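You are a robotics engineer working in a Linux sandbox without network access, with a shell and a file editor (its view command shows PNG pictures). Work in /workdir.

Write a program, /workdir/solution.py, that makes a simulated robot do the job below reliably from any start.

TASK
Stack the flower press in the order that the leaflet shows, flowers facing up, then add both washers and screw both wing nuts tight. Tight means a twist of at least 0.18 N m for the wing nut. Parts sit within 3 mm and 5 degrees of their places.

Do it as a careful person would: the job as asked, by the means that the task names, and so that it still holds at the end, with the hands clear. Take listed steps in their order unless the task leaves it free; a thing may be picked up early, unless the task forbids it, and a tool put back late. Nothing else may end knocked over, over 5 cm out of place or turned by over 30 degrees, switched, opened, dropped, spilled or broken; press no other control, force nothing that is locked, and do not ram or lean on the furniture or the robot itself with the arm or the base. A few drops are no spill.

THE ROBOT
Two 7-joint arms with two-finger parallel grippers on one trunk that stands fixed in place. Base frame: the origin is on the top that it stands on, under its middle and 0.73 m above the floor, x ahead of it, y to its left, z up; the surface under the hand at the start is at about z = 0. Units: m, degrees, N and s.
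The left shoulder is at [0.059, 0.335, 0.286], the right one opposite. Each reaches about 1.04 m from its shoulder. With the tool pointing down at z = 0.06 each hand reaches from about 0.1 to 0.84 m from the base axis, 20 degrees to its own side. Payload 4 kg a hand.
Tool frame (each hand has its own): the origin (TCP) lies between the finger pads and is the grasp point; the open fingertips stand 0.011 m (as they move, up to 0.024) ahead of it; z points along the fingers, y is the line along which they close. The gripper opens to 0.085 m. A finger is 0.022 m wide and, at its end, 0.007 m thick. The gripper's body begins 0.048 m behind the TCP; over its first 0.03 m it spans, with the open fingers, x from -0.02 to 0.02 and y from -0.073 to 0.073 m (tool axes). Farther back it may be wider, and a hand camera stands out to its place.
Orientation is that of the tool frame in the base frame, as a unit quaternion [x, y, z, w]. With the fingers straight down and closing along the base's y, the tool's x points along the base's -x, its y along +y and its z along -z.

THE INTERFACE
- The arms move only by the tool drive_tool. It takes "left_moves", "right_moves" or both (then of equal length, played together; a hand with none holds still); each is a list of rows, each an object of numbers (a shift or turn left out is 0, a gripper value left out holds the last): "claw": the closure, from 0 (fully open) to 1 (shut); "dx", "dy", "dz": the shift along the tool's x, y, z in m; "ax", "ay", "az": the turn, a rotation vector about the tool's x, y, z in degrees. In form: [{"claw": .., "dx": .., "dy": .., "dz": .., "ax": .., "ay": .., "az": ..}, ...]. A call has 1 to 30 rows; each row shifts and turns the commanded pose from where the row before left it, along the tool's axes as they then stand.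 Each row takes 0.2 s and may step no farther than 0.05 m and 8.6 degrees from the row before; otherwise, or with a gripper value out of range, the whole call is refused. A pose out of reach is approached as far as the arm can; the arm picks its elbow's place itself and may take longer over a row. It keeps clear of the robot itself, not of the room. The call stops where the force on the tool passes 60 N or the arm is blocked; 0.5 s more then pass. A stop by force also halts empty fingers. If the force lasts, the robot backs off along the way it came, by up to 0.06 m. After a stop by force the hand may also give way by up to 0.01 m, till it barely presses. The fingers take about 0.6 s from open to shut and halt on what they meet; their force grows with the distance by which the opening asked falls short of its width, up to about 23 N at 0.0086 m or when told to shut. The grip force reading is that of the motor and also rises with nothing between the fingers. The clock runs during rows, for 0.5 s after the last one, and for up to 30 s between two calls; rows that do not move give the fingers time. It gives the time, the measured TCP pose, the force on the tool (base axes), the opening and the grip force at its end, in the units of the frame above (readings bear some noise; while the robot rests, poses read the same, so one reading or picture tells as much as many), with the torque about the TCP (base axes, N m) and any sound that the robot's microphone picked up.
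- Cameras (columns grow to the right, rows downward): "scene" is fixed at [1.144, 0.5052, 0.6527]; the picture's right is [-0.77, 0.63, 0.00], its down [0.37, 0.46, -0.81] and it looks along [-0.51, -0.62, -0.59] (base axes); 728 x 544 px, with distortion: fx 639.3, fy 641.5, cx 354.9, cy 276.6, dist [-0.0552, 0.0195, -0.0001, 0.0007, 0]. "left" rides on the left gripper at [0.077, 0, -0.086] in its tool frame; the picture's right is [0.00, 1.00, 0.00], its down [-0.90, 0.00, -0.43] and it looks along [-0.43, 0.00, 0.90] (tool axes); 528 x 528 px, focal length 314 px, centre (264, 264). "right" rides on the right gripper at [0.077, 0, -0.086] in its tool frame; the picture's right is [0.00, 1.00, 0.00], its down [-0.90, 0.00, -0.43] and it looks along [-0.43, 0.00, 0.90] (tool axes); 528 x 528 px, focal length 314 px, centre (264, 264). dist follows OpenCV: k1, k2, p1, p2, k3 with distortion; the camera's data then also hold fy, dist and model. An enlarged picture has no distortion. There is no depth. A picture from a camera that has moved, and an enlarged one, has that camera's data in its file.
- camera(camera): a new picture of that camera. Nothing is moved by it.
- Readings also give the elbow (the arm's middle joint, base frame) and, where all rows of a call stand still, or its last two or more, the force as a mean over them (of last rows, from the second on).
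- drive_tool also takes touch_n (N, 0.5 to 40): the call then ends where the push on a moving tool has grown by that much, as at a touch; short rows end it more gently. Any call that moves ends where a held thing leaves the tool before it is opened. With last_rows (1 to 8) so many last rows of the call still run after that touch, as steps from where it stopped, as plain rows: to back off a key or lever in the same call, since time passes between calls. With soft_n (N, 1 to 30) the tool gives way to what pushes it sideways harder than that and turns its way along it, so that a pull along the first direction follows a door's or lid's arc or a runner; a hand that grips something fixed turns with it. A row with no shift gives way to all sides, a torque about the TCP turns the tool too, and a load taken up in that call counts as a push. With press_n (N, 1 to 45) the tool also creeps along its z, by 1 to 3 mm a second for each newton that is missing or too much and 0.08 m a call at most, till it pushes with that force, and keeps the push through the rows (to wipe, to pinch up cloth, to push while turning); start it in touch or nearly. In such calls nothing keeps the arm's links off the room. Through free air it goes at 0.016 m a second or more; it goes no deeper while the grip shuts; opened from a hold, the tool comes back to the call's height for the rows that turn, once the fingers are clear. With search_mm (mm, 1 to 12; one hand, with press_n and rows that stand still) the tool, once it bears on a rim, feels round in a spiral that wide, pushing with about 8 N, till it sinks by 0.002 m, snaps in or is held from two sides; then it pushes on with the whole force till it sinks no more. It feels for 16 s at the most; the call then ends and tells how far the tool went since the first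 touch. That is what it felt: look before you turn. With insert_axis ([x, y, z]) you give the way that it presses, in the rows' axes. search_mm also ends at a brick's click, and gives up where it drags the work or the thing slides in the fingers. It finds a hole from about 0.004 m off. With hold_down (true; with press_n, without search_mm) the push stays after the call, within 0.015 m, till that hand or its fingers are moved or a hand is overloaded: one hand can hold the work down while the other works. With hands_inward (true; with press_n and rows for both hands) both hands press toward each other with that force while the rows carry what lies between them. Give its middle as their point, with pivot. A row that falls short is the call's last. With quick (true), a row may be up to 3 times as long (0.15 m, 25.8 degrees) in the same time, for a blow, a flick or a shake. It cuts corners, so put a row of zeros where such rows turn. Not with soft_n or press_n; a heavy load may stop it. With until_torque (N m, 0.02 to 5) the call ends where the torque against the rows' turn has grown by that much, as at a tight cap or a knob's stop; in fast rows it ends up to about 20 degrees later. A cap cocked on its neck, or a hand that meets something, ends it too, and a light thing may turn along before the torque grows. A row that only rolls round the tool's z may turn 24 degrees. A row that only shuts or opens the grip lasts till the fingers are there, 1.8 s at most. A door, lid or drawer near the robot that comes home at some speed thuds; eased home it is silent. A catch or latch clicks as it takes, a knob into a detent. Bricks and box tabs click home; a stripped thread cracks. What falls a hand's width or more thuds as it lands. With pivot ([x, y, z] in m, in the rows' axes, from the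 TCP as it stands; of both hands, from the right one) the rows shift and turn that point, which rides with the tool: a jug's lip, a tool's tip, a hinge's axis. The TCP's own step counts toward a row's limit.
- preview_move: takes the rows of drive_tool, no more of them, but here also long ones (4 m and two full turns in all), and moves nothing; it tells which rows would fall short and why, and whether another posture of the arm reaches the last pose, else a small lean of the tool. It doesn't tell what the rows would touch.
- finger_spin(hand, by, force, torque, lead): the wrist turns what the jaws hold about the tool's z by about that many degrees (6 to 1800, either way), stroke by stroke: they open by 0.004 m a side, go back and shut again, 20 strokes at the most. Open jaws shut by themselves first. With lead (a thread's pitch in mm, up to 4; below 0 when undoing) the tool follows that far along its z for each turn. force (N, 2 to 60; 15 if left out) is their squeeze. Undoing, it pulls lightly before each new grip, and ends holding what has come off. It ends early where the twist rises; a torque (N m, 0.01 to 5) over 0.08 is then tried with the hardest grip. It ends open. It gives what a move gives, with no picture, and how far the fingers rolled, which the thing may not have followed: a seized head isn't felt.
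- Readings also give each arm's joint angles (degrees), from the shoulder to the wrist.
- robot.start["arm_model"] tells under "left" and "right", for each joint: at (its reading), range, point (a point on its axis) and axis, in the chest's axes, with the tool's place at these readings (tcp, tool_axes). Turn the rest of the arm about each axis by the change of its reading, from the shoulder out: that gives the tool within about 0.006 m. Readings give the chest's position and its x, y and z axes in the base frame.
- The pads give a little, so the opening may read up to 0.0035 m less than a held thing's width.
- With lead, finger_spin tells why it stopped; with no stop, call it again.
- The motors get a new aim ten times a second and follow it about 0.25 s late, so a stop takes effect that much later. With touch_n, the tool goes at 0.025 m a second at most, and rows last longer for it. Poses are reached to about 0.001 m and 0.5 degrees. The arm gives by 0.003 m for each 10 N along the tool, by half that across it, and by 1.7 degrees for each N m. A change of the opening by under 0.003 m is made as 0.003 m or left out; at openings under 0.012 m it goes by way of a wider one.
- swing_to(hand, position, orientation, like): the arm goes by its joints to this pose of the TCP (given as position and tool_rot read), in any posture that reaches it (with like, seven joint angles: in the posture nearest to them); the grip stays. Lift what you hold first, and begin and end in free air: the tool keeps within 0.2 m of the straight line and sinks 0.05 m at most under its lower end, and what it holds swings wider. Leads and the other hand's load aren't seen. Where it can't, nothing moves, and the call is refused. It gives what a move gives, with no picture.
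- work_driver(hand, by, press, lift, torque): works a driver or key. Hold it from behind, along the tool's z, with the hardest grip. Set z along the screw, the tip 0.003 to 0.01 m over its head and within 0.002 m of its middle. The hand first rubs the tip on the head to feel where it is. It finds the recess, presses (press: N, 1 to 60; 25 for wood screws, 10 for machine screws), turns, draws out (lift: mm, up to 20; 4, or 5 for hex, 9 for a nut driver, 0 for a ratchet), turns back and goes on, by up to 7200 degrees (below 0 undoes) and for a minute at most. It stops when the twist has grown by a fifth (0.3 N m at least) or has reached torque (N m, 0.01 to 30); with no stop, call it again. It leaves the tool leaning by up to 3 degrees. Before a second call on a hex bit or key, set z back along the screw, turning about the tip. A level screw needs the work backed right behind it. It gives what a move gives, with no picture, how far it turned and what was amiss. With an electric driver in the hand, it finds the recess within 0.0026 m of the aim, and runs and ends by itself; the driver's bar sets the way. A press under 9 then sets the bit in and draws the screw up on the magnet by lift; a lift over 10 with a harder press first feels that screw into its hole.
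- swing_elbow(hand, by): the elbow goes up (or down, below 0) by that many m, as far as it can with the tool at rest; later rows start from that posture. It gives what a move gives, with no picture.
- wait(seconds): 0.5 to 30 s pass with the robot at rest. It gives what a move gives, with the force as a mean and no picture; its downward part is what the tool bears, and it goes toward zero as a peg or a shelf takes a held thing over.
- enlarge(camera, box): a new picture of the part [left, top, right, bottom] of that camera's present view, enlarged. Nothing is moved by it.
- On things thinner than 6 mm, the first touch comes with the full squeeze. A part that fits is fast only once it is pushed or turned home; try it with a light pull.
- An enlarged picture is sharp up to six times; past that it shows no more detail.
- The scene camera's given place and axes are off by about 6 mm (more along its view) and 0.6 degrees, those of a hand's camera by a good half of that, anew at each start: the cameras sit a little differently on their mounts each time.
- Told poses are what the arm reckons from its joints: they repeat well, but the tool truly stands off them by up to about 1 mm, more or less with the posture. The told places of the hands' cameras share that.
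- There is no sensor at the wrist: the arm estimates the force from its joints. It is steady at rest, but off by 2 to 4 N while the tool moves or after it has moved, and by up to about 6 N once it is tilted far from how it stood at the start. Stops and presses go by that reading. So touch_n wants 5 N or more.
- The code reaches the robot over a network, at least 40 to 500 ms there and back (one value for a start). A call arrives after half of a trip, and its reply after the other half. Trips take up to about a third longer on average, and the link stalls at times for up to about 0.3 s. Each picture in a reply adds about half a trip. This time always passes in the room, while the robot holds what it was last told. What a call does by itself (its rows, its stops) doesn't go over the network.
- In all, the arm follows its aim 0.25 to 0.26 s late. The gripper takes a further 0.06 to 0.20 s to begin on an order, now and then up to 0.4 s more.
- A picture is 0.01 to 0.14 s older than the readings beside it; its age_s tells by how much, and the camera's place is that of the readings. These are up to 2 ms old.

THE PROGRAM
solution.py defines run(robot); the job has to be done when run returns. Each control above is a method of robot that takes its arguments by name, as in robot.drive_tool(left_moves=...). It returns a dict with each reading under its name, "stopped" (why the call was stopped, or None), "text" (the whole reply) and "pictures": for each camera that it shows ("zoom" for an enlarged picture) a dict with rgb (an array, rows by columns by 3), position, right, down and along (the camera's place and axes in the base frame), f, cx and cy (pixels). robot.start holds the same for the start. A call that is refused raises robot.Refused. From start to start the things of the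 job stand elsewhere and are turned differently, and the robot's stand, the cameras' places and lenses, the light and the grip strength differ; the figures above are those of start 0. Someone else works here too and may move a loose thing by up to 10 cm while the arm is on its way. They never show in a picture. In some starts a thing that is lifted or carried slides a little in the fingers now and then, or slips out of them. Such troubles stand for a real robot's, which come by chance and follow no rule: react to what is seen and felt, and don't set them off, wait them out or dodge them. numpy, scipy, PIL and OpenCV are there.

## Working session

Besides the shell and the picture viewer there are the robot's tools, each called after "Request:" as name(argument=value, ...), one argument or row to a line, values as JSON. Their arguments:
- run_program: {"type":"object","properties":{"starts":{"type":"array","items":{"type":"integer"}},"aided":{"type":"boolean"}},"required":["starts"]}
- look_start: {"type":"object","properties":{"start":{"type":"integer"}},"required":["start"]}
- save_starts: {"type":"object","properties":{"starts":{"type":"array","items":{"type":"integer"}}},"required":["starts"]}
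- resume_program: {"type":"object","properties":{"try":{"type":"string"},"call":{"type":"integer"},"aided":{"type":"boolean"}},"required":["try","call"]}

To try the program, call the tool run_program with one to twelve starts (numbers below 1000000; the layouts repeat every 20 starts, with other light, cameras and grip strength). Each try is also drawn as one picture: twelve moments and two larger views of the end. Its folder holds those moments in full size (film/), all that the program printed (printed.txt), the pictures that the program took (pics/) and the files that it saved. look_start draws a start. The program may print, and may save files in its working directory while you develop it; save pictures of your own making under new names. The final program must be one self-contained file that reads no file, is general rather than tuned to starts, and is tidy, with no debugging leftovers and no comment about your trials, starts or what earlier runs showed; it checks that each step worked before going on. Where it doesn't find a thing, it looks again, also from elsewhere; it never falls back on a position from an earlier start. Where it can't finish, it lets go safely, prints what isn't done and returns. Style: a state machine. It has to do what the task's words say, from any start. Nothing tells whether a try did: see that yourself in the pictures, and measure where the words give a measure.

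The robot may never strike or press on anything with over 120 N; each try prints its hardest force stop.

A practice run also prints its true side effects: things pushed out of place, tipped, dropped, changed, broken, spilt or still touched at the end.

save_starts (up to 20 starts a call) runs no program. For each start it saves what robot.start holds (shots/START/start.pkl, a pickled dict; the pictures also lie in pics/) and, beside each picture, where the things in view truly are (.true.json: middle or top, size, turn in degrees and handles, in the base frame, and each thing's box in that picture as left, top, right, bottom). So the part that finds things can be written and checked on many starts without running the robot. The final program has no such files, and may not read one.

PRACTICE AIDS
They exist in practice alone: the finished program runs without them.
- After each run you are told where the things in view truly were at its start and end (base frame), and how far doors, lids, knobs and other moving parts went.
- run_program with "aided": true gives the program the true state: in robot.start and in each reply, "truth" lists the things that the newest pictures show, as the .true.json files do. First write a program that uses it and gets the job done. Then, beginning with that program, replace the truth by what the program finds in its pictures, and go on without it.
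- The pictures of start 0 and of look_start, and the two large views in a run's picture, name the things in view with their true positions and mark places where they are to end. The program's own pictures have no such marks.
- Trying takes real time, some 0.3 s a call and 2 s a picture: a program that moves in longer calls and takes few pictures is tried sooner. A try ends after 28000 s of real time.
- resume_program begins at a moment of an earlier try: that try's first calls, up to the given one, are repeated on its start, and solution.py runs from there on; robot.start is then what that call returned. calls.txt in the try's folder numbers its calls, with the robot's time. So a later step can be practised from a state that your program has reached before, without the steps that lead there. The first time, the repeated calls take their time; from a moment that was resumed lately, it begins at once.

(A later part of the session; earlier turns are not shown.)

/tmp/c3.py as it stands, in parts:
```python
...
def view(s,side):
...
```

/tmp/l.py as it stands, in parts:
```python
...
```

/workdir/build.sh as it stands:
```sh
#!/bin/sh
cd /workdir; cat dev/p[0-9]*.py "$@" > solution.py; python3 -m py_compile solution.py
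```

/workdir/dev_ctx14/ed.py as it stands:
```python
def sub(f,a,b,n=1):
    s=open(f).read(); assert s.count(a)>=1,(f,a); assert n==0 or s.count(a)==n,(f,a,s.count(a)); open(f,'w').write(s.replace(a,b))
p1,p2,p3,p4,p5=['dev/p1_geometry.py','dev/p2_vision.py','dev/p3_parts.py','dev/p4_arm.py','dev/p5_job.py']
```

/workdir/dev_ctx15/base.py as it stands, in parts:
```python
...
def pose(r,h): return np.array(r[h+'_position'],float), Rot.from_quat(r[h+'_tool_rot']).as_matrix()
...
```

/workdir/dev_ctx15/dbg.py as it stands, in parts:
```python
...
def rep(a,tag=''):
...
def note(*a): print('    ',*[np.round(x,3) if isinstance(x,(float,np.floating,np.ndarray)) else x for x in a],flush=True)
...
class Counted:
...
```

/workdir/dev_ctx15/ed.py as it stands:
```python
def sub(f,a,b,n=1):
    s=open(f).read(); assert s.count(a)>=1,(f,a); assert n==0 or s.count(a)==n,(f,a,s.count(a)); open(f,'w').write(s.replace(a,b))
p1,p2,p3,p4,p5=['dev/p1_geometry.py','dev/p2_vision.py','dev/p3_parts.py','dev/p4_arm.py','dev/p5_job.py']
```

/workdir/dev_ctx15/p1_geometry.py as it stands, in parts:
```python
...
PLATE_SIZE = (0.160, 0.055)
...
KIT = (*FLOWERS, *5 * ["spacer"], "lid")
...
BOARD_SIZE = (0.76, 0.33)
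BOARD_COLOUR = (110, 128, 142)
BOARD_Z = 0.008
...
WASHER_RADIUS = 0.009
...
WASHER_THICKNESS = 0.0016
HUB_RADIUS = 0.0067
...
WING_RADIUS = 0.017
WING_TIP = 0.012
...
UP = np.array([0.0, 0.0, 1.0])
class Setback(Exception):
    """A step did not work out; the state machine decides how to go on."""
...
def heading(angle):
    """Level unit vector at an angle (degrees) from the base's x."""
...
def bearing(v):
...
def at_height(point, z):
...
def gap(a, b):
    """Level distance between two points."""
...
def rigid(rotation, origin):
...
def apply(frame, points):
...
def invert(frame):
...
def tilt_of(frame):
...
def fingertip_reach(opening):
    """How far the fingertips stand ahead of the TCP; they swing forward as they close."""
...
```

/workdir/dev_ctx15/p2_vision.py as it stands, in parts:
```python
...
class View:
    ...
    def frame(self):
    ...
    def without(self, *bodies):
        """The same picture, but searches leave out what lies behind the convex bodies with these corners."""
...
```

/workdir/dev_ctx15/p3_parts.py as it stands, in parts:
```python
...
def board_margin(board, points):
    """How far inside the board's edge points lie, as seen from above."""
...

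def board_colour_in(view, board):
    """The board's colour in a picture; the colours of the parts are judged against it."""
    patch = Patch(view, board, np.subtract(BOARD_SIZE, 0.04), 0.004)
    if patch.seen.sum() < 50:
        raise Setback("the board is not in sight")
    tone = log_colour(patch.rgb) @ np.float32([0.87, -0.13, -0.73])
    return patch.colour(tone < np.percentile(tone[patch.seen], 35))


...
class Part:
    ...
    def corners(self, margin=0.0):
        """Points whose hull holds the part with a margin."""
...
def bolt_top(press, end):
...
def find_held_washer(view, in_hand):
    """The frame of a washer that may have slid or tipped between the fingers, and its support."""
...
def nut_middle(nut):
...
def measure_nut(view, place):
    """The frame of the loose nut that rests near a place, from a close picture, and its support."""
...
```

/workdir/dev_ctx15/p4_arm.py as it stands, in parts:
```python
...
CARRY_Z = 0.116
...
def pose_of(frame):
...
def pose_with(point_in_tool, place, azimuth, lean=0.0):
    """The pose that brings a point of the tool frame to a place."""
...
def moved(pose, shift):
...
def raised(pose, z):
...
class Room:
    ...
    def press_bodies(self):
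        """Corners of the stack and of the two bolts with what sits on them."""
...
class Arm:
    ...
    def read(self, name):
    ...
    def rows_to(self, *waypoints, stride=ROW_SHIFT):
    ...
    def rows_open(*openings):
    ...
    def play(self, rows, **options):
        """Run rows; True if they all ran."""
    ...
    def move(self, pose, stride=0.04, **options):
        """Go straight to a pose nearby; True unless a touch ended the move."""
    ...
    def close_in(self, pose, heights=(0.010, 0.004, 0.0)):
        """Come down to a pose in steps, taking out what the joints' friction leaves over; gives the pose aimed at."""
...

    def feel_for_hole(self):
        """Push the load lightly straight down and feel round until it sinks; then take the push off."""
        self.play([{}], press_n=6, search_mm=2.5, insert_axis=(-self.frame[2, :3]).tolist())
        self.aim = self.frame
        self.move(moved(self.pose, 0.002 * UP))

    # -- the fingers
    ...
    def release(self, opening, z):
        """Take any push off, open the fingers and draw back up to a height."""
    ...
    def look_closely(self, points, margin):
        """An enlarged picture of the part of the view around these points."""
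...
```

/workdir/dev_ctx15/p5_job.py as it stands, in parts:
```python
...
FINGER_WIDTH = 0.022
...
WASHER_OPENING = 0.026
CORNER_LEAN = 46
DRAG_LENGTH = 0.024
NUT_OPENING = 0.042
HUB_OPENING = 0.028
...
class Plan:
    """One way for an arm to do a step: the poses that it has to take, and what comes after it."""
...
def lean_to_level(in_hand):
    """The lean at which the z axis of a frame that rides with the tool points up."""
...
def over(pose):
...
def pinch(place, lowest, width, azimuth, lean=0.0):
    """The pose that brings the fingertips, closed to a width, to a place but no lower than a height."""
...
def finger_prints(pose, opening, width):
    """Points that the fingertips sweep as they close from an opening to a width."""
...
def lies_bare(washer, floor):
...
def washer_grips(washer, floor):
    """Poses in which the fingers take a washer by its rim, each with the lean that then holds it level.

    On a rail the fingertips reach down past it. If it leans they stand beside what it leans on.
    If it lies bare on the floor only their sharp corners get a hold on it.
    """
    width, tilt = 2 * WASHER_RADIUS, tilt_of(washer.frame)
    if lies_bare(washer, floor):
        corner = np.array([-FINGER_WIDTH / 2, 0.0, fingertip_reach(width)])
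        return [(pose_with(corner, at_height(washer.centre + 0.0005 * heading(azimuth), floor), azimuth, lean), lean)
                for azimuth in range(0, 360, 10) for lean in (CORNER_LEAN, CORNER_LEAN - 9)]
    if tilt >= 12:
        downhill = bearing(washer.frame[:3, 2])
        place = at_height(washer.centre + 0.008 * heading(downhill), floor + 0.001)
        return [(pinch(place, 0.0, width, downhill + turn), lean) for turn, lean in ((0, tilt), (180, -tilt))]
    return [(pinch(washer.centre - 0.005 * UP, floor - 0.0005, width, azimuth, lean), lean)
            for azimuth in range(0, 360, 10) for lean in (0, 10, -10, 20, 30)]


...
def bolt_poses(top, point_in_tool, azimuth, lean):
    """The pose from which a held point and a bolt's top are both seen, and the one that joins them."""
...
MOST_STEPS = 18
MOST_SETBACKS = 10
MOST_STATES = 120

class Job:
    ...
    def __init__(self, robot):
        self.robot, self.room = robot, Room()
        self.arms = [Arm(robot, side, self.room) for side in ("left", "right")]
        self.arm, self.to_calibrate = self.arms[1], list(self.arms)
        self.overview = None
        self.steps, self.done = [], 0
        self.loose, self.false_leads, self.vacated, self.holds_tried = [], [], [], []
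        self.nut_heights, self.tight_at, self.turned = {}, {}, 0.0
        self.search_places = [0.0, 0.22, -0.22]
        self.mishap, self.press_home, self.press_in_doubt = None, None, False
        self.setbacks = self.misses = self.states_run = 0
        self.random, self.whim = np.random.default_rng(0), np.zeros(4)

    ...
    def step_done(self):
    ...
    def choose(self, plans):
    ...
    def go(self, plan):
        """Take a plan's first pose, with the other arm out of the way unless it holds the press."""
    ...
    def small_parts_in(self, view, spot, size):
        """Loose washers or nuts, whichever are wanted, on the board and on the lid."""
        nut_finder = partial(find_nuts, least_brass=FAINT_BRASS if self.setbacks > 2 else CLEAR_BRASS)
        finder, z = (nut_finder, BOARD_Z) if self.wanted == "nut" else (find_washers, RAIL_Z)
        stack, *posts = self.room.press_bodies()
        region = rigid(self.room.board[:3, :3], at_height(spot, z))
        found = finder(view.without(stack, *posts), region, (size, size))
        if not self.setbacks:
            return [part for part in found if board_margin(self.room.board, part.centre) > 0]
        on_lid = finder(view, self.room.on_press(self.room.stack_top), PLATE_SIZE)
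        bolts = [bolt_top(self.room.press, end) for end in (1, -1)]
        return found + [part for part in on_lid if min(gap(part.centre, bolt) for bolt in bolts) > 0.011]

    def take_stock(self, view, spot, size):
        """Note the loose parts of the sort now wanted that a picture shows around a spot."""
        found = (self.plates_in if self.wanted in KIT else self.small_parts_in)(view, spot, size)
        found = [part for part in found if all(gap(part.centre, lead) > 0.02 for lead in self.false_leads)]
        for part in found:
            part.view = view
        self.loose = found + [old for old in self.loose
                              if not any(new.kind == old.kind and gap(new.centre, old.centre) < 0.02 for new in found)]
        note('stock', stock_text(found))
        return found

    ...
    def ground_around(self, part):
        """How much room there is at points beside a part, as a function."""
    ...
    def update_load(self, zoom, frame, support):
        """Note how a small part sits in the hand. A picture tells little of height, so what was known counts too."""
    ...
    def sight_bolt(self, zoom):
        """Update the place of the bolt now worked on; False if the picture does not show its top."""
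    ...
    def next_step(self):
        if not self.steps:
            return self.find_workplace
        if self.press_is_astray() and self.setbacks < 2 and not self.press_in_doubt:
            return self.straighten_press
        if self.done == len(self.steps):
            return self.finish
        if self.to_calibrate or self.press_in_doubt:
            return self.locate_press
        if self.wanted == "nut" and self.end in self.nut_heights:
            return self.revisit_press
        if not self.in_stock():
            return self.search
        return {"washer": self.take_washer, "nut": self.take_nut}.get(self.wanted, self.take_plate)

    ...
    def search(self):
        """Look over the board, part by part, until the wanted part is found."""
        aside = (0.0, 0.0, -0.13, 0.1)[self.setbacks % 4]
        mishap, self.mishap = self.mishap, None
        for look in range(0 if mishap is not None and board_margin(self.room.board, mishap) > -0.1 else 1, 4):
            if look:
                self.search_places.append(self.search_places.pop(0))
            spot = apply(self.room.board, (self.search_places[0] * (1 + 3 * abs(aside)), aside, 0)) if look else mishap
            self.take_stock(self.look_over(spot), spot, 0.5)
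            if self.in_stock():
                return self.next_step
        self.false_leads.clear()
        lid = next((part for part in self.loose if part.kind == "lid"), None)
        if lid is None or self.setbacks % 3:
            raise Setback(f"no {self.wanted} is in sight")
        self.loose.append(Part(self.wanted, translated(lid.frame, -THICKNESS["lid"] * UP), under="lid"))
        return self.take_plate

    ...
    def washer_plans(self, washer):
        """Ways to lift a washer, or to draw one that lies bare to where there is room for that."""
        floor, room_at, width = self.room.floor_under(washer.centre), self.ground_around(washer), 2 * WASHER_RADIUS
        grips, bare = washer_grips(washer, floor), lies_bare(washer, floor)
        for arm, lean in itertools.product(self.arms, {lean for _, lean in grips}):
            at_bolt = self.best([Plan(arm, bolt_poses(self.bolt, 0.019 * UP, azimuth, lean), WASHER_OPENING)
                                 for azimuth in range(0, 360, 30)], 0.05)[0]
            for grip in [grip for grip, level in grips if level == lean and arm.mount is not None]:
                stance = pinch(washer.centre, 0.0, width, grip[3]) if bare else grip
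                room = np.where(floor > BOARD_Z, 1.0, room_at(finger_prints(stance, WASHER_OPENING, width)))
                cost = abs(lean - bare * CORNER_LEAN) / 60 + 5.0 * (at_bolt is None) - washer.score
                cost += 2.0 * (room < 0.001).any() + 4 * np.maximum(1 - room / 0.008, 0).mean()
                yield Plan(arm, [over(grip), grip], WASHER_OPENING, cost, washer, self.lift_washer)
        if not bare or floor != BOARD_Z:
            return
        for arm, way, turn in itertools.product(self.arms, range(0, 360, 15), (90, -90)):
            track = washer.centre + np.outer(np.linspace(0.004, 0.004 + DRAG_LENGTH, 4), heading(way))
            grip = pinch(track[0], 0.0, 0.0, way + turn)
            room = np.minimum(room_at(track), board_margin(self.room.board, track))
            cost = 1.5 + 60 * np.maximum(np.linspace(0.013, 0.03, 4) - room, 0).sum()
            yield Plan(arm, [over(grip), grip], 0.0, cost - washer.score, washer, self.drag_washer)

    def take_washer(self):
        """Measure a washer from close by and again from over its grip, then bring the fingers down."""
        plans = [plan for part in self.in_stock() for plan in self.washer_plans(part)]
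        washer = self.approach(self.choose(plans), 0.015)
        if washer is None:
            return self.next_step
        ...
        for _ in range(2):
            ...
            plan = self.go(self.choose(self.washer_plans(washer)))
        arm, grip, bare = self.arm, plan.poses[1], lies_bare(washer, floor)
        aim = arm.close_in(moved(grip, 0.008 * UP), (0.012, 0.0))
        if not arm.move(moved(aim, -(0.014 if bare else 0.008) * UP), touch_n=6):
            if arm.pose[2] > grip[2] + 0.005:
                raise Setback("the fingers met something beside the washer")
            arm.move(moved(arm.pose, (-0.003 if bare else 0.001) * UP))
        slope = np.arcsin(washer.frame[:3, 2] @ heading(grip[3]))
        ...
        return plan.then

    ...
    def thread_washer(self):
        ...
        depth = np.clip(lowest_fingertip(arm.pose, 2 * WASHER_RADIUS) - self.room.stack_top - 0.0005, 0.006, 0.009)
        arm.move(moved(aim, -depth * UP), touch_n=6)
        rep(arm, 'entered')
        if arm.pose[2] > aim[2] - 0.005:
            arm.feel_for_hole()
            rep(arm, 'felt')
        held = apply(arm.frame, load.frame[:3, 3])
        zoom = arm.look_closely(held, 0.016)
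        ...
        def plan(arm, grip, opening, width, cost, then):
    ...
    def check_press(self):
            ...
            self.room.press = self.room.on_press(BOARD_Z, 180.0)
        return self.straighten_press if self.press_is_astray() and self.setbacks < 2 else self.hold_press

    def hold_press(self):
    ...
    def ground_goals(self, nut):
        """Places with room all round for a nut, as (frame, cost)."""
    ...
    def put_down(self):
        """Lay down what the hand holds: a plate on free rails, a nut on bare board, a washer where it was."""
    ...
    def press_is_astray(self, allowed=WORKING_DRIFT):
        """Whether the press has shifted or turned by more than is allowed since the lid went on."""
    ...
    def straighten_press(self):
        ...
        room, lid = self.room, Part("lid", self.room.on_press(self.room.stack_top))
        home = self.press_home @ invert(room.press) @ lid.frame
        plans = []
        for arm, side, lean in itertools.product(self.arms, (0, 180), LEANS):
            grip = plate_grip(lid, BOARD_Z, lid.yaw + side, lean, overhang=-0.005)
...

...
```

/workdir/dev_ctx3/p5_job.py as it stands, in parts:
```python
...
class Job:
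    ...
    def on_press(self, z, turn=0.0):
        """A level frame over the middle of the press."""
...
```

```bash
cd /workdir; cat > /tmp/e.py <<'E'
exec(open('dev/ed.py').read())
# 1 wriggle
sub(p4,'''    def feel_for_hole(self):
        """Push the load lightly straight down and feel round until it sinks; then take the push off."""
        self.play([{}], press_n=6, search_mm=2.5, insert_axis=(-self.frame[2, :3]).tolist())
        self.aim = self.frame
        self.move(moved(self.pose, 0.002 * UP))
''','''    def wriggle(self, radius=0.0018, push=0.002):
        """Push the load lightly down and take it once round a small circle, so that it slips off an edge."""
        middle = moved(pose_of(self.aim), -push * UP)
        self.play(self.rows_to(*[moved(middle, radius * heading(angle)) for angle in range(0, 361, 45)], middle))
''')
sub(p5,'''        arm.move(moved(aim, -depth * UP), touch_n=6)
        rep(arm, 'entered')
        if arm.pose[2] > aim[2] - 0.005:
            arm.feel_for_hole()
            rep(arm, 'felt')
''','''        if not arm.move(moved(aim, -depth * UP), touch_n=6) and arm.pose[2] > aim[2] - 0.005:
            arm.wriggle()
            rep(arm, 'wriggled')
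            arm.move(raised(pose_of(arm.aim), aim[2] - depth), touch_n=6)
        rep(arm, 'entered')
''')
# 2 straightening
sub(p5,'''        if self.press_is_astray() and self.setbacks < 2 and not self.press_in_doubt:''','''        if self.press_is_astray() and self.straightenings < MOST_STRAIGHTENINGS and not self.press_in_doubt:''')
sub(p5,'''        return self.straighten_press if self.press_is_astray() and self.setbacks < 2 else self.hold_press
''','''        if self.press_is_astray() and self.straightenings < MOST_STRAIGHTENINGS:
            return self.straighten_press
        return self.hold_press
''')
sub(p5,'self.setbacks = self.misses = self.states_run = 0','self.setbacks = self.misses = self.vain_searches = self.straightenings = self.states_run = 0',2)
sub(p5,'MOST_SETBACKS = 10\n','MOST_STRAIGHTENINGS = 3\nMOST_SETBACKS = 14\n')
sub(p5,'''        home = self.press_home @ invert(room.press) @ lid.frame
        plans = []
''','''        home, plans = self.press_home @ invert(room.press) @ lid.frame, []
        self.straightenings += 1
''')
# 3 corner grips on rails
sub(p5,'CORNER_LEAN = 46\n','CORNER_LEANS = (46, 37)\n')
sub(p5,'''    If it lies bare on the floor only their sharp corners get a hold on it.
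    """
    width, tilt = 2 * WASHER_RADIUS, tilt_of(washer.frame)
    if lies_bare(washer, floor):
        corner = np.array([-FINGER_WIDTH / 2, 0.0, fingertip_reach(width)])
        return [(pose_with(corner, at_height(washer.centre + 0.0005 * heading(azimuth), floor), azimuth, lean), lean)
                for azimuth in range(0, 360, 10) for lean in (CORNER_LEAN, CORNER_LEAN - 9)]
    if tilt >= 12:
''','''    Where they cannot reach past it only their sharp corners get a hold on it.
    """
    width, tilt, bare = 2 * WASHER_RADIUS, tilt_of(washer.frame), lies_bare(washer, floor)
    if tilt >= 12:
''')
sub(p5,'''    return [(pinch(washer.centre - 0.005 * UP, floor - 0.0005, width, azimuth, lean), lean)
            for azimuth in range(0, 360, 10) for lean in (0, 10, -10, 20, 30)]
''','''    corner = np.array([-FINGER_WIDTH / 2, 0.0, fingertip_reach(width)])
    underside = at_height(washer.centre, floor) if bare else washer.centre - WASHER_THICKNESS * UP
    by_corners = [(pose_with(corner, underside + 0.0005 * heading(azimuth), azimuth, lean), lean)
                  for azimuth in range(0, 360, 10) for lean in CORNER_LEANS]
    by_pads = [(pinch(washer.centre - 0.005 * UP, floor - 0.0005, width, azimuth, lean), lean)
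               for azimuth in range(0, 360, 10) for lean in (0, 10, -10, 20, 30)]
    return by_corners if bare else by_corners + by_pads
''')
sub(p5,'''            for grip in [grip for grip, level in grips if level == lean and arm.mount is not None]:
                stance = pinch(washer.centre, 0.0, width, grip[3]) if bare else grip
                room = np.where(floor > BOARD_Z, 1.0, room_at(finger_prints(stance, WASHER_OPENING, width)))
                cost = abs(lean - bare * CORNER_LEAN) / 60 + 5.0 * (at_bolt is None) - washer.score
                cost += 2.0 * (room < 0.001).any() + 4 * np.maximum(1 - room / 0.008, 0).mean()
''','''            for grip in [grip for grip, level in grips if level == lean and arm.mount is not None]:
                by_corners = grip[4] in CORNER_LEANS
                stance = pinch(washer.centre, 0.0, width, grip[3]) if by_corners else grip
                prints, on_rail = finger_prints(stance, WASHER_OPENING, width), by_corners and not bare
                room = np.where(floor > BOARD_Z, 1.0, (self.room.to_press if on_rail else room_at)(prints))
                cost = abs(lean - by_corners * CORNER_LEANS[0]) / 60 + 3.0 * on_rail + 5.0 * (at_bolt is None)
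                cost += 2.0 * (room < 0.001).any() + 4 * np.maximum(1 - room / 0.008, 0).mean() - washer.score
''')
sub(p5,'''        arm, grip, bare = self.arm, plan.poses[1], lies_bare(washer, floor)
        aim = arm.close_in(moved(grip, 0.008 * UP), (0.012, 0.0))
        if not arm.move(moved(aim, -(0.014 if bare else 0.008) * UP), touch_n=6):
''','''        arm, grip = self.arm, plan.poses[1]
        aim, by_corners = arm.close_in(moved(grip, 0.008 * UP), (0.012, 0.0)), grip[4] in CORNER_LEANS
        if not arm.move(moved(aim, -(0.014 if by_corners else 0.008) * UP), touch_n=6):
''')
sub(p5,'(-0.003 if bare else 0.001)','(-0.003 if by_corners else 0.001)')
# 4 off-board leads
sub(p3,'''    if patch.seen.sum() < 50:
        raise Setback("the board is not in sight")
''','''    if patch.seen.sum() < 50:
        return np.float32(BOARD_COLOUR)
''')
sub(p3,'''def board_colour_in(view, board):
''','''def board_region(board, spot, size, reach):
    """Frame and size of the part of a square around a spot that reaches no farther than this beyond the board."""
    limit = np.divide(BOARD_SIZE, 2) + reach
    low, high = np.clip(apply(invert(board), spot)[:2] + [[-size / 2], [size / 2]], -limit, limit)
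    return rigid(board[:3, :3], at_height(apply(board, (*(low + high) / 2, 0.0)), spot[2])), high - low


def board_colour_in(view, board):
''')
sub(p5,'''        """Loose washers or nuts, whichever are wanted, on the board and on the lid."""
''','''        """Loose washers or nuts, whichever are wanted: on the board, else on the lid, and last on the table."""
''')
sub(p5,'''        stack, *posts = self.room.press_bodies()
        region = rigid(self.room.board[:3, :3], at_height(spot, z))
        found = finder(view.without(stack, *posts), region, (size, size))
        if not self.setbacks:
            return [part for part in found if board_margin(self.room.board, part.centre) > 0]
        on_lid = finder(view, self.room.on_press(self.room.stack_top), PLATE_SIZE)
        bolts = [bolt_top(self.room.press, end) for end in (1, -1)]
        return found + [part for part in on_lid if min(gap(part.centre, bolt) for bolt in bolts) > 0.011]
''','''        beside_press = view.without(*self.room.press_bodies())
        found = finder(beside_press, *board_region(self.room.board, at_height(spot, z), size, -0.004))
        if self.setbacks:
            on_lid = finder(view, self.room.on_press(self.room.stack_top), PLATE_SIZE)
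            bolts = [bolt_top(self.room.press, end) for end in (1, -1)]
            found += [part for part in on_lid if min(gap(part.centre, bolt) for bolt in bolts) > 0.011]
        if self.vain_searches > 1 and not self.worth_a_look(found):
            found = finder(beside_press, *board_region(self.room.board, at_height(spot, z), size, 0.2))
        return found

    def worth_a_look(self, parts):
        return [part for part in parts if all(gap(part.centre, lead) > 0.02 for lead in self.false_leads)]
''')
sub(p5,'''        found = (self.plates_in if self.wanted in KIT else self.small_parts_in)(view, spot, size)
        found = [part for part in found if all(gap(part.centre, lead) > 0.02 for lead in self.false_leads)]
''','''        found = self.worth_a_look((self.plates_in if self.wanted in KIT else self.small_parts_in)(view, spot, size))
''')
sub(p5,'''        self.false_leads.clear()
''','''        self.false_leads.clear()
        self.vain_searches += 1
''')
E
python3 /tmp/e.py; grep -n "CORNER_LEAN\b" dev/p*.py; grep -n "MOST_SETBACKS" dev/p5_job.py; python3 /tmp/l.py $(basename runs/052_start2001*) 380 760 | awk '{printf "%s | ", $0} END{print ""}' | cut -c1-6000
```

```text
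120:MOST_SETBACKS = 14
161:            if state is not None and (self.setbacks > MOST_SETBACKS or self.states_run > MOST_STATES):
448:        if len(plans) >= 2 and self.setbacks < MOST_SETBACKS - 3:
380 711.3 429_left.png [   0.382    0.215    0.254 -134.27    12.073] | 382 721.1 431_left.png [   0.575   -0.118    0.118 -147.799   -0.049] | 383 725.5 432_zoom.png  | 395 748.3 445_left.png [   0.574   -0.119    0.118 -150.143    0.048] | 396 753.6 446_zoom.png  | 399 767.5 450_right.png [   0.581   -0.114    0.117 -104.425   -0.282] | 400 771.7 451_zoom.png  | 414 796.2 465_right.png [   0.58    -0.116    0.116 -105.349    0.023] | 415 799.8 466_zoom.png  | 427 820.9 479_right.png [  0.582  -0.107   0.117 -70.555  -0.196] | 428 824.1 480_zoom.png  | 431 837.6 483_left.png [  0.577  -0.097   0.12  -59.402  -0.003] | 432 841.9 484_zoom.png  | 445 865.6 498_left.png [  0.577  -0.096   0.118 -58.238   0.002] | 448 880.2 501_right.png [  0.584  -0.122   0.116 -96.154  -0.075] | 449 885.0 502_zoom.png  | 463 908.1 517_right.png [  0.583  -0.121   0.116 -98.508  -0.07 ] | 464 912.5 518_zoom.png  | 478 936.0 532_right.png [   0.585   -0.119    0.116 -102.927   -0.01 ] | 479 937.3 533_zoom.png  | 487 956.4 542_zoom.png  | 488 957.1 543_zoom.png  | 497 976.8 552_zoom.png  | 512 1020.9 568_zoom.png  | 527 1065.6 584_zoom.png  | 539 1101.0 596_zoom.png  | 542 1113.9 600_left.png [   0.562    0.069    0.262 -133.971   -0.219] | 547 1134.3 605_zoom.png  | 556 1146.2 614_zoom.png  | 566 1165.7 624_zoom.png  | 576 1185.3 635_zoom.png  | 602 1224.7 661_zoom.png  | 629 1261.5 689_zoom.png  | 637 1291.0 697_left.png [   0.562    0.07     0.26  -133.877   -0.075] | 646 1308.4 707_left.png [   0.548    0.055    0.26  -133.938   -0.175] | 649 1320.1 710_right.png [ 0.643 -0.174  0.116 47.856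  0.   ] | 651 1323.8 712_right.png [ 0.61  -0.207  0.116 40.002 -0.026] | 653 1329.0 714_right.png [ 0.426  0.098  0.116 -0.093  0.167] | 654 1331.0 715_zoom.png  | 668 1356.7 729_right.png [0.425 0.096 0.116 5.398 0.127] | 669 1359.4 730_zoom.png  | 683 1384.6 745_right.png [ 0.436  0.098  0.116 -5.563 -0.094] | 684 1386.6 746_zoom.png  | 698 1412.9 760_right.png [ 0.501 -0.05   0.116 56.059  0.102] | 702 1424.2 764_zoom.png  | 704 1428.8 766_zoom.png  | 706 1434.8 768_zoom.png  | 707 1436.7 769_zoom.png  | 709 1439.6 771_left.png [ 0.501 -0.049  0.259 45.818  0.2  ] | 711 1447.4 774_left.png [ 0.542  0.317  0.117 55.881  0.065] | 713 1452.5 776_left.png [ 0.499  0.198  0.117 40.177  0.004] | 714 1455.1 777_zoom.png  | 716 1460.4 779_left.png [ 0.474  0.388  0.117 39.686 -0.01 ] | 718 1464.8 781_left.png [ 0.493  0.326  0.117 63.84   0.372] | 721 1470.4 784_zoom.png  | 723 1475.3 786_zoom.png  | 725 1480.7 788_zoom.png  | 726 1482.3 789_zoom.png  | 728 1486.5 791_left.png [ 0.494  0.325  0.26  45.844  0.068] | 730 1496.4 793_left.png [  0.525   0.332   0.118 105.741   0.058] | 731 1502.0 794_zoom.png  | 733 1508.2 796_left.png [ 0.581  0.354  0.118 31.914  0.101] | 734 1511.0 797_zoom.png  | 736 1518.0 799_left.png [  0.534   0.318   0.118 -44.163  -0.423] | 738 1527.8 802_left.png [ 0.588  0.287  0.118 47.772  0.008] | 739 1533.1 803_zoom.png  | 741 1538.9 805_left.png [ 0.697  0.186  0.118 -0.055  0.103] | 742 1544.9 806_zoom.png  | 744 1551.5 808_left.png [ 0.665  0.113  0.118 47.79   0.211] | 746 1561.5 810_left.png [ 0.636  0.239  0.118 91.949  0.186] | 747 1566.0 811_zoom.png  | 749 1572.1 813_left.png [ 0.621  0.187  0.118 47.938  0.329] | 752 1582.4 816_zoom.png  | 754 1587.9 818_zoom.png  | 756 1591.5 820_zoom.png  | 757 1592.9 821_zoom.png  | 759 1595.8 823_left.png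 [   0.621    0.186    0.26  -133.987   -0.041] | 
```

```bash
cd /workdir; d=$(ls -d runs/052_start2001*)/pics; python3 mont.py /tmp/m.png 5 300 $d/{432,446,451,466,480,484,502,518,533,715,730,746}_zoom.png $d/760_right.png $d/771_left.png $d/823_left.png; cat runs/052_start2001*/printed.txt
```

```text
Setback: the marigold slipped out of the fingers.
Setback: the right arm fell short.
Setback: the nut is not where it was seen.
Setback: the nut is not where it was seen.
Setback: the nut is not where it was seen.
Setback: the board is not in sight.
Setback: the board is not in sight.
Setback: the board is not in sight.
Not done: tighten nut 2, tighten nut 1
```

View /tmp/m.png

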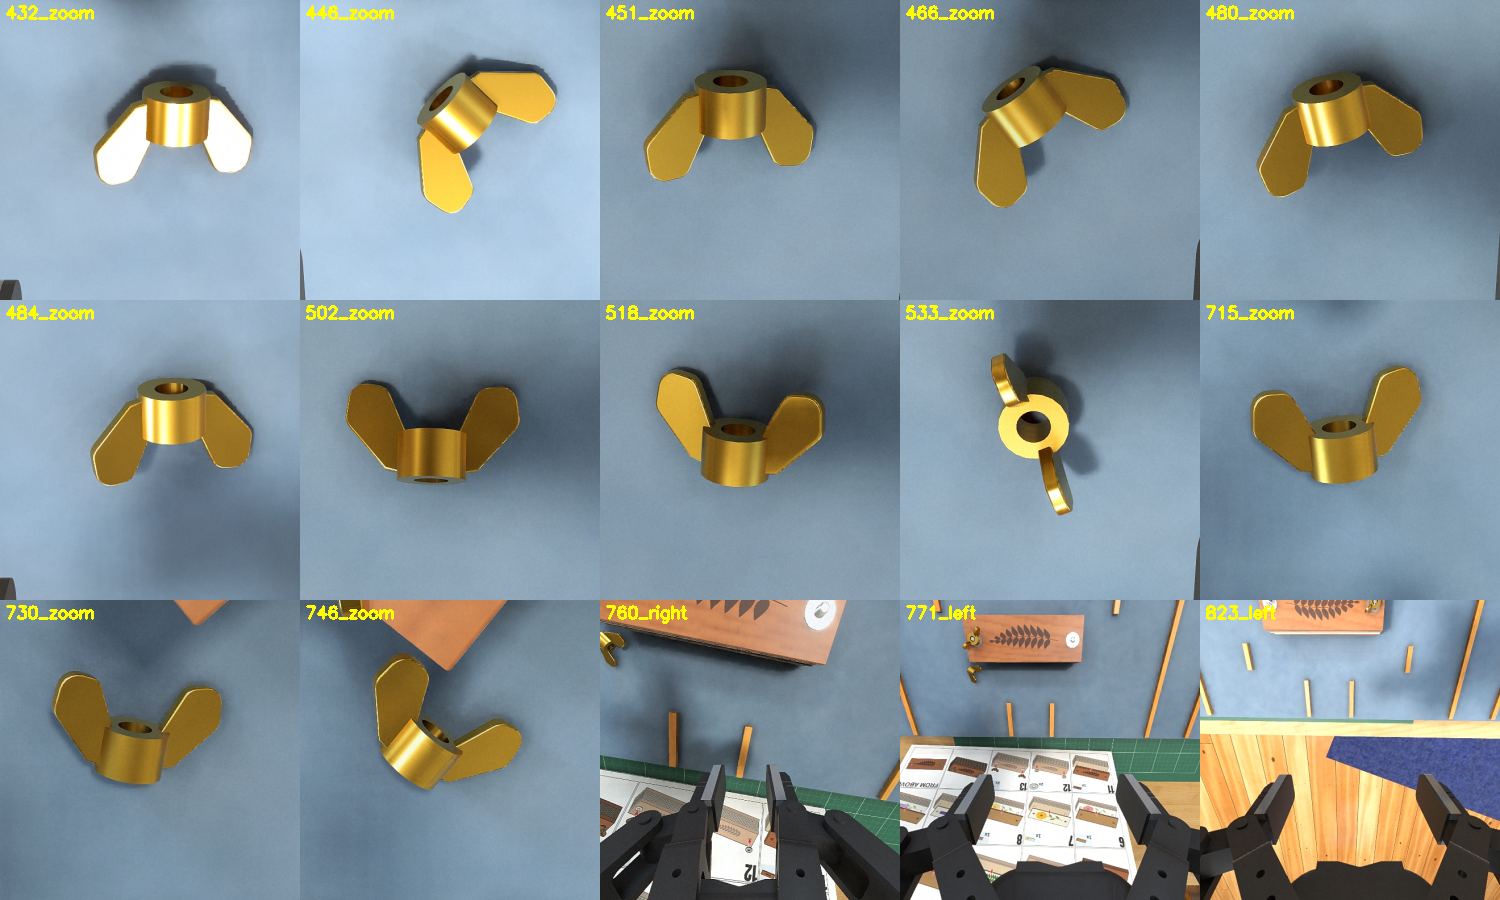

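```bash
cd /workdir; cat dev/e1.py dev/e2.py dev/e3.py dev/e4.py | cut -c1-220; ls runs | head -40 | tr '\n' ' '
```

```text
def run(robot):
    a=H(robot,'right')
    a.go([0.62,-0.17,0.25],down(180)); a.rep('go')
    for i in range(2): a.go(); a.rep('zero')
    for i in range(5): a.go(a.p+[0.0002,0,0]); a.rep('x+.2')
    for i in range(3): a.go(a.p+[0,0.0005,0]); a.rep('y+.5')
    for i in range(3): a.go(a.p+[0,-0.0005,0]); a.rep('y-.5')
    a.go([0.627,-0.17,0.2],down(82)); a.rep('over base'); pic=a.pic()
    a.go([0.627,-0.17,0.10],down(82),rest=2); a.rep('over base'); pic=a.pic()
    u=np.array([np.cos(np.radians(82)),np.sin(np.radians(82)),0]); c=np.array([0.627,-0.17,0])
    for s in (1,-1):
        a.zoom(pic,c+s*0.065*u+[0,0,0.074],0.02)
    for cl in (0.2,0.35,0.6,0.8,0.9,1.0):
        a.claw(cl); a.rep('claw %g'%cl); a.pic()
    a.claw(0)
    a.go([0.627,-0.17,0.13]); a.go([0.667,-0.42,0.13],down(90))
    a.go([0.667,-0.42,0.06],rest=2); a.rep('poppy'); pic=a.pic()
    for s in (1,-1): a.zoom(pic,[0.667+s*0.002,-0.42+s*0.065,0.018],0.02)
    a.go([0.582,-0.42,0.06],rest=2); a.rep('spacer'); pic=a.pic()
    for s in (1,-1): a.zoom(pic,[0.582,-0.42+s*0.065,0.018],0.02)
    a.go([0.582,-0.42,0.13]); a.go([0.497,-0.15,0.13]); a.go([0.497,-0.15,0.08],rest=2); a.rep('lid'); pic=a.pic()
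    for s in (1,-1): a.zoom(pic,[0.497,-0.15+s*0.065,0.027],0.02)
    a.go([0.497,-0.15,0.13]); a.go([0.596,-0.05-0.077,0.13],rest=2); a.rep('nut'); pic=a.pic(); a.zoom(pic,[0.596,-0.05,0.015],0.05)
    a.go([0.685,-0.015-0.077,0.08],rest=2); a.rep('washer'); pic=a.pic(); a.zoom(pic,[0.685,-0.015,0.015],0.05)
    print(a.r['text'])
def szoom(robot,P,size):
    pic=robot.start['pictures']['scene']
    d=np.array(P)-pic['position']; z=d@pic['along']; u=pic['cx']+pic['f']*(d@pic['right'])/z; v=pic['cy']+pic['f']*(d@pic['down'])/z
    r=pic['f']*size/z/2
    return robot.enlarge(camera='scene',box=[int(max(0,u-r*4/3)),int(max(0,v-r)),int(min(728,u+r*4/3)),int(min(544,v+r))])['pictures']['zoom']
def run(robot):
    a=H(robot,'right'); b=H(robot,'left')
    a.go([0.35,-0.55,0.35]); a.rep('parkR')
    b.go([0.6,0.1,0.3]); b.go([0.66,0.1,0.13],down(140)); b.rep('L'); szoom(robot,[0.66,0.1,0.22],0.28)
    b.claw(0.6); b.go(R=down(50)); b.rep('L'); szoom(robot,[0.66,0.1,0.22],0.28)
    b.claw(0.12)
    # spacer
    b.go([0.582,0.12,0.13],down(89)); b.pic(); b.go([0.582,0.12,0.06]); b.pic()
    r=b.go([0.582,0.12,0.031],step=0.01); b.rep('down')
    for c in (0.3,0.36,0.4,0.5,1.0):
        b.claw(c); b.rep('claw %g'%c)
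    szoom(robot,[0.582,0.12,0.02],0.12); b.pic()
    b.go([0.582,0.12,0.11]); b.rep('up'); b.pic(); szoom(robot,[0.582,0.12,0.10],0.2)
    r=b.go([0.582,0.12,0.045]); r=b.go([0.582,0.12,0.02],touch_n=5); b.rep('touch'); print(r['text'])
    b.go(); b.rep('zero'); b.go(b.p+[0,0,0.003]); b.rep('+3')
    b.claw(0.12); b.go([0.582,0.12,0.11]); b.rep('up')
    # blotter with lean
    for lean in (20,-20):
        R=down(91,lean); c=np.array([0.667,0.12,0.0158]); p=c-R[:,2]*0.019
        b.go(p+[0,0,0.08],R); b.rep('hover'); b.pic(); b.go(p,step=0.02); b.rep('down'); b.claw(0.5); b.rep('grip'); szoom(robot,[0.667,0.12,0.02],0.12)
        b.go(p+[0,0,0.08]); b.rep('up'); b.pic(); szoom(robot,[0.667,0.12,0.10],0.2)
        b.go(p+[0,0,0.001],step=0.02); b.claw(0.12); b.go(p+[0,0,0.08])
    b.go([0.6,0.12,0.15],down(91)); b.go([0.55,0.05,0.12]); b.go([0.55,0.03,0.12],claw=0.6,rest=3); b.go([0.55,0.03,0.045]); b.go([0.55,0.03,0.02],touch_n=5); b.rep('board touch'); b.go(); b.rep('zero')
    b.go([0.55,0.03,0.15])
    print(robot.preview_move(left_moves=[{'dy':0.3},{'dy':-0.3},{'az':200},{'az':200},{'ay':60}])['text'])
    for az,ln in ((90,50),(45,50),(0,50),(90,-50),(135,-50)):
        R=down(az,ln); print(az,ln,R[:,2]); b.go([0.6,0.05,0.2],R); b.rep('lean'); print(b.r['left_elbow'],b.r["left joints allow a turn about the tool's z of"])
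        b.go([0.6,0.05,0.2],down(az))
def run(robot):
    room=Room(); arms=[Arm(robot,s,room) for s in ('left','right')]
    T={t['name']:t for t in robot.start['truth']}
    keep={'truth':robot.start['truth'],'views':[]}
    def save(tag,v): 
        v=pickle.loads(pickle.dumps(v.__dict__)); v['rgb']=None; keep['views'].append((tag,v))
    for a in arms: a.move(raised(a.pose,HIGH_Z)); rep(a,'up')
    for a in arms:
        a.park(); rep(a,'park'); print('  model',a.posture(a.pose,swivel(a))[0].round())
        a.reading=robot.swing_elbow(hand=a.side,by=0.2); rep(a,'elbow')
    sv=View(robot.camera(camera='scene')['pictures']['scene']); room.board=b=find_board(sv)
    for s in (1,-1): robot.enlarge(camera='scene',box=box_around(sv,apply(b,box_corners((-s*0.09,s*0.39),(-0.17,0.17),[0])),0.01))
    r=robot.enlarge(camera='scene',box=box_around(sv,apply(b,np.vstack([box_corners((-0.33,0.3),[0.17],[0]),box_corners((-0.33,0.3),[0.33],[0.27])])),0.01))
    keep['truth2']=r['truth']
    room.leaflet=b@level_frame((-0.02,0.17,-BOARD_Z),0)
    c=np.array(T['press base']['centre']); yaw=T['press base']['yaw']; room.press=level_frame(c,yaw)
    for a in arms:
        n=0
        for k in range(4):
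            for lean in (0,15,-15,25,-25):
                p=np.array([c[0],c[1],0.125,yaw+90*k+20,lean])
                if a.ease(p)[0]>0: break
            else: continue
            try: a.travel(p)
            except Setback as e: print(e); rep(a,'FAIL'); continue
            rep(a,'cal'); print('  model',a.posture(a.pose,swivel(a))[0].round()); v=a.look()
            print('  tool',(v.tool[:3,3]-a.frame[:3,3])*1000,pose_of(v.tool)[3:])
            for s in (1,-1): a.look_closely(v,at_height(c+s*HOLE_X*heading(yaw),BOLT_TOP_Z),0.012)
        for u in (0.27,0.1):
            P=np.array([[*apply(b,[u*a.outward,0,0])[:2],z,az,0] for az in range(0,360,30) for z in (0.2,)]); e=a.ease(P)
            if e.max()>0:
                try: a.travel(P[e.argmax()]); a.look(); rep(a,'survey')
                except Setback as e: print(e)
        a.park(); rep(a,'park')
    pickle.dump(keep,open('keep.pkl','wb'))
def run(robot):
    robot=Counted(robot); job=Job(robot)
    for a in job.arms: a.park(True)
    r=robot.camera(camera='scene'); sv=View(r['pictures']['scene']); job.room.board=b=find_board(sv)
    truth_survey(job,r['truth']); job.room.leaflet=find_leaflet(sv,b); T=job.nuts; job.nuts=[]
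    Z=[View(robot.enlarge(camera='scene',box=box_around(sv,apply(b,box_corners((-s*0.09,s*0.39),(-0.17,0.17),[0])),0.01))['pictures']['zoom']) for s in (1,-1)]
    robot.enlarge(camera='scene',box=box_around(sv,apply(leaflet_sheet(job.room.leaflet),box_corners((-0.21,0.21),(-0.152,0.152),[0])),0.015))
    for c,yaw in T:
        n=max([n for z in Z for n in find_nuts(z,level_frame(at_height(c,BOARD_Z),0),(0.08,0.08))],key=lambda n:n[0])[1]
        n[:2,3]+=(c-apply(n,0.009*UP))[:2]; job.nuts.append(n)
    state=job.take_plate
    while state:
        print('STATE',state.__name__,'call',robot.n,flush=True); dump(job,'job%d.pkl'%robot.n)
        state=state()
    print('END call',robot.n); dump(job,'job%d.pkl'%robot.n)
002_start0 003_start0 005_start0 006_start0 006_start1 007_start1 008_start1 009_start1 009_start10 009_start8 010_start1 011_start1 012_start1 013_start1 014_start1 015_start1 016_start1 017_start1 018_start1 019_start1 020_start1 021_start1 022_start1 023_start6 024_start6 025_start2 025_start6 026_start2 027_start2 028_start106 029_start116 029_start118 030_start116 031_start116 032_start116 033_start116 034_start116 035_start116 036_start123 036_start127 
```

```bash
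cd /workdir; cat > dev/e10.py <<'E'
class Exp(Job):
    def plan_steps(self, order): self.steps=[("washer",1),("nut",1)]
    def check_washer(self): return self.step_done()
    def thread_washer(self):
        if getattr(self,'tested',0): 
            self.put_down(); self.press_in_doubt=True; return self.step_done()
        self.tested=1
        arm, load = self.arm, self.arm.load
        plans = [Plan(arm, bolt_poses(self.bolt, load.frame[:3, 3], azimuth, lean_to_level(load.frame) + slack), WASHER_OPENING, abs(slack) / 20)
                 for azimuth in arm.pose[3] + np.arange(0, 360, 15) for slack in (0, 10, -10)]
        viewpoint = self.go(self.choose(plans)).poses[0]
        rng=np.random.default_rng(int(abs(arm.pose[0])*1e6))
        for k in range(5):
            zoom = arm.look_closely([self.bolt, apply(arm.frame, load.frame[:3, 3])], 0.014)
            if not self.sight_bolt(zoom) or k==4: break
            self.update_load(zoom, *find_held_washer(zoom, load.frame))
            lean = viewpoint[4] + np.clip(lean_to_level(load.frame) - viewpoint[4], -15, 15)
            off=(0.0008,0.0011,0.0014,0.0011)[k]*heading(rng.uniform(0,360))
            above = pose_with(load.frame[:3, 3], self.bolt + off+(WASHER_THICKNESS + 0.002) * UP, viewpoint[3], lean)
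            aim = arm.close_in(above, (0.008, 0.004, 0.0)); depth=0.008; w=0
            ok=arm.move(moved(aim, -depth * UP), touch_n=6); d0=aim[2]-arm.pose[2]
            if not ok and arm.pose[2] > aim[2] - 0.005:
                arm.wriggle(); w=aim[2]-arm.pose[2]; rep(arm,'wriggled')
                arm.move(raised(pose_of(arm.aim), aim[2] - depth), touch_n=6)
            note('WTRIAL',off*1000,'first',d0*1000,'wriggled',w*1000,'end',(aim[2]-arm.pose[2])*1000,arm.read('ft_force'))
            arm.play(arm.rows_to(raised(arm.pose,aim[2]+0.004),stride=0.004)+arm.rows_to(raised(arm.pose,viewpoint[2]))+arm.rows_to(viewpoint))
        return self.thread_washer
    def true_nut(self,near):
        T=[t for t in self.robot.last.get('truth',[]) if 'nut' in t['name'] and gap(t['centre'],near)<0.08]
        return min(T,key=lambda t:gap(t['centre'],near)) if T else None
    def lift_nut(self): return self.stand_nut()
    def stand_nut(self):
        nut=self.loose[0]; self.arm.release(NUT_OPENING,CARRY_Z)
        if not hasattr(self,'home'):
            self.home=nut_middle(self.ground_goals(nut)[0][0]); self.trials=0; self.k0=int(abs(self.arm.pose[0])*1e4)
            note('home',self.home,self.ground_around(nut)(self.home[None]))
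        c=nut.centre
        for _ in range(60):
            if self.trials>=18: return self.finish
            t=self.true_nut(c)
            if t: c=np.array(t['centre'])
            arm=self.arm
            if gap(c,arm.pose)>0.03: arm.move(np.array([*c[:2],*pose_of(arm.aim)[2:]]))
            frame,support=measure_nut(arm.look_closely(c,0.03),at_height(c,BOARD_Z))
            if support<0.6: raise Setback('lost nut')
            nut.frame=frame; c=nut.centre; tilt=tilt_of(frame)
            note('SEEN',c*1000,'axis',bearing(frame[:3,2]),'tilt',tilt,frame[2,0],support)
            def pick(azs,place,width,opening):
                return self.go(self.choose([Plan(a,[over(g),g],opening,0.5*(a is not self.arm)) for a in self.arms for g in [pinch(place,0.0,width,az) for az in azs]])).poses[1]
            if tilt<15:
                g=pick((nut.yaw,nut.yaw+180),at_height(c,BOARD_Z+0.003),2*HUB_RADIUS,HUB_OPENING); arm=self.arm
                side=heading(g[3]+90)*self.random.choice([1,-1])
                h=moved(g,at_height(self.home-0.008*side-c,0.0)); top=moved(h,0.010*UP); end=moved(top,0.026*side)
                arm.play(arm.rows_to(moved(g,0.02*UP))+arm.rows_to(g,stride=0.01)+arm.rows_open(0.0))
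                arm.play(arm.rows_to(moved(g,0.022*UP),moved(h,0.022*UP),moved(h,0.005*UP),h)+[{}]+arm.rows_open(HUB_OPENING)+arm.rows_to(top)+arm.rows_to(end,stride=0.007)+[{}]+arm.rows_to(raised(end,CARRY_Z)))
                c=self.home+0.008*side; continue
            axis=heading(bearing(frame[:3,2]))
            if gap(c,self.home)>0.028:
                extent=(nut.corners()-c)@axis
                g=pick((bearing(axis)+90,bearing(axis)-90),at_height(c+axis*(extent.min()+extent.max())/2,BOARD_Z+0.001),0.018,0.03); arm=self.arm
                h=moved(g,at_height(self.home+0.008*axis-c,0.001))
                arm.play(arm.rows_to(moved(g,0.02*UP))+arm.rows_to(g,stride=0.01)+arm.rows_open(0.0))
                arm.play(arm.rows_to(moved(g,0.022*UP),moved(h,0.022*UP),moved(h,0.005*UP),h)+[{}]+arm.rows_open(0.03)+arm.rows_to(raised(h,CARRY_Z)))
                c=self.home+0.008*axis; continue
            delta,offset=[(0,8),(12,8),(24,8),(0,3),(12,3),(24,3)][(self.trials+self.k0)%6]
            high=np.sign(frame[2,0])*frame[:3,0]; sgn=np.sign(np.cross(-axis,high)[2])
            ahead=bearing(-axis)+sgn*delta
            place=at_height(apply(frame,WING_TIP*UP)+offset/1000*heading(ahead),BOARD_Z+0.0012)
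            g=pick((ahead,ahead+180),place,2*WING_RADIUS,NUT_OPENING+0.003); arm=self.arm
            aim=arm.close_in(moved(g,0.02*UP),(0.006,0.0))
            if not arm.move(moved(aim,-0.02*UP),touch_n=5): arm.move(moved(arm.pose,0.001*UP))
            grip=pose_of(arm.aim)
            arm.play(arm.rows_open(0.034,0.030,0.026,0.022,0.018)); w1=arm.opening; e1=(arm.frame-arm.aim)[:3,3]*1000
            arm.move(moved(grip,0.005*UP)); w2=arm.opening
            arm.play(arm.rows_open(0.0)); w3=arm.opening
            arm.play(arm.rows_open(0.017))
            arm.release(NUT_OPENING,CARRY_Z)
            note('NTRIAL',delta,offset,'from',round(tilt),'w',w1*1000,w2*1000,w3*1000,'err',e1.round(1))
            self.trials+=1
        return self.finish
def run(robot):
    job=Exp(Counted(robot)); job.run(job.next_step)
E
./build.sh dev/dbg.py dev/e10.py
```

```text
(no output)
```

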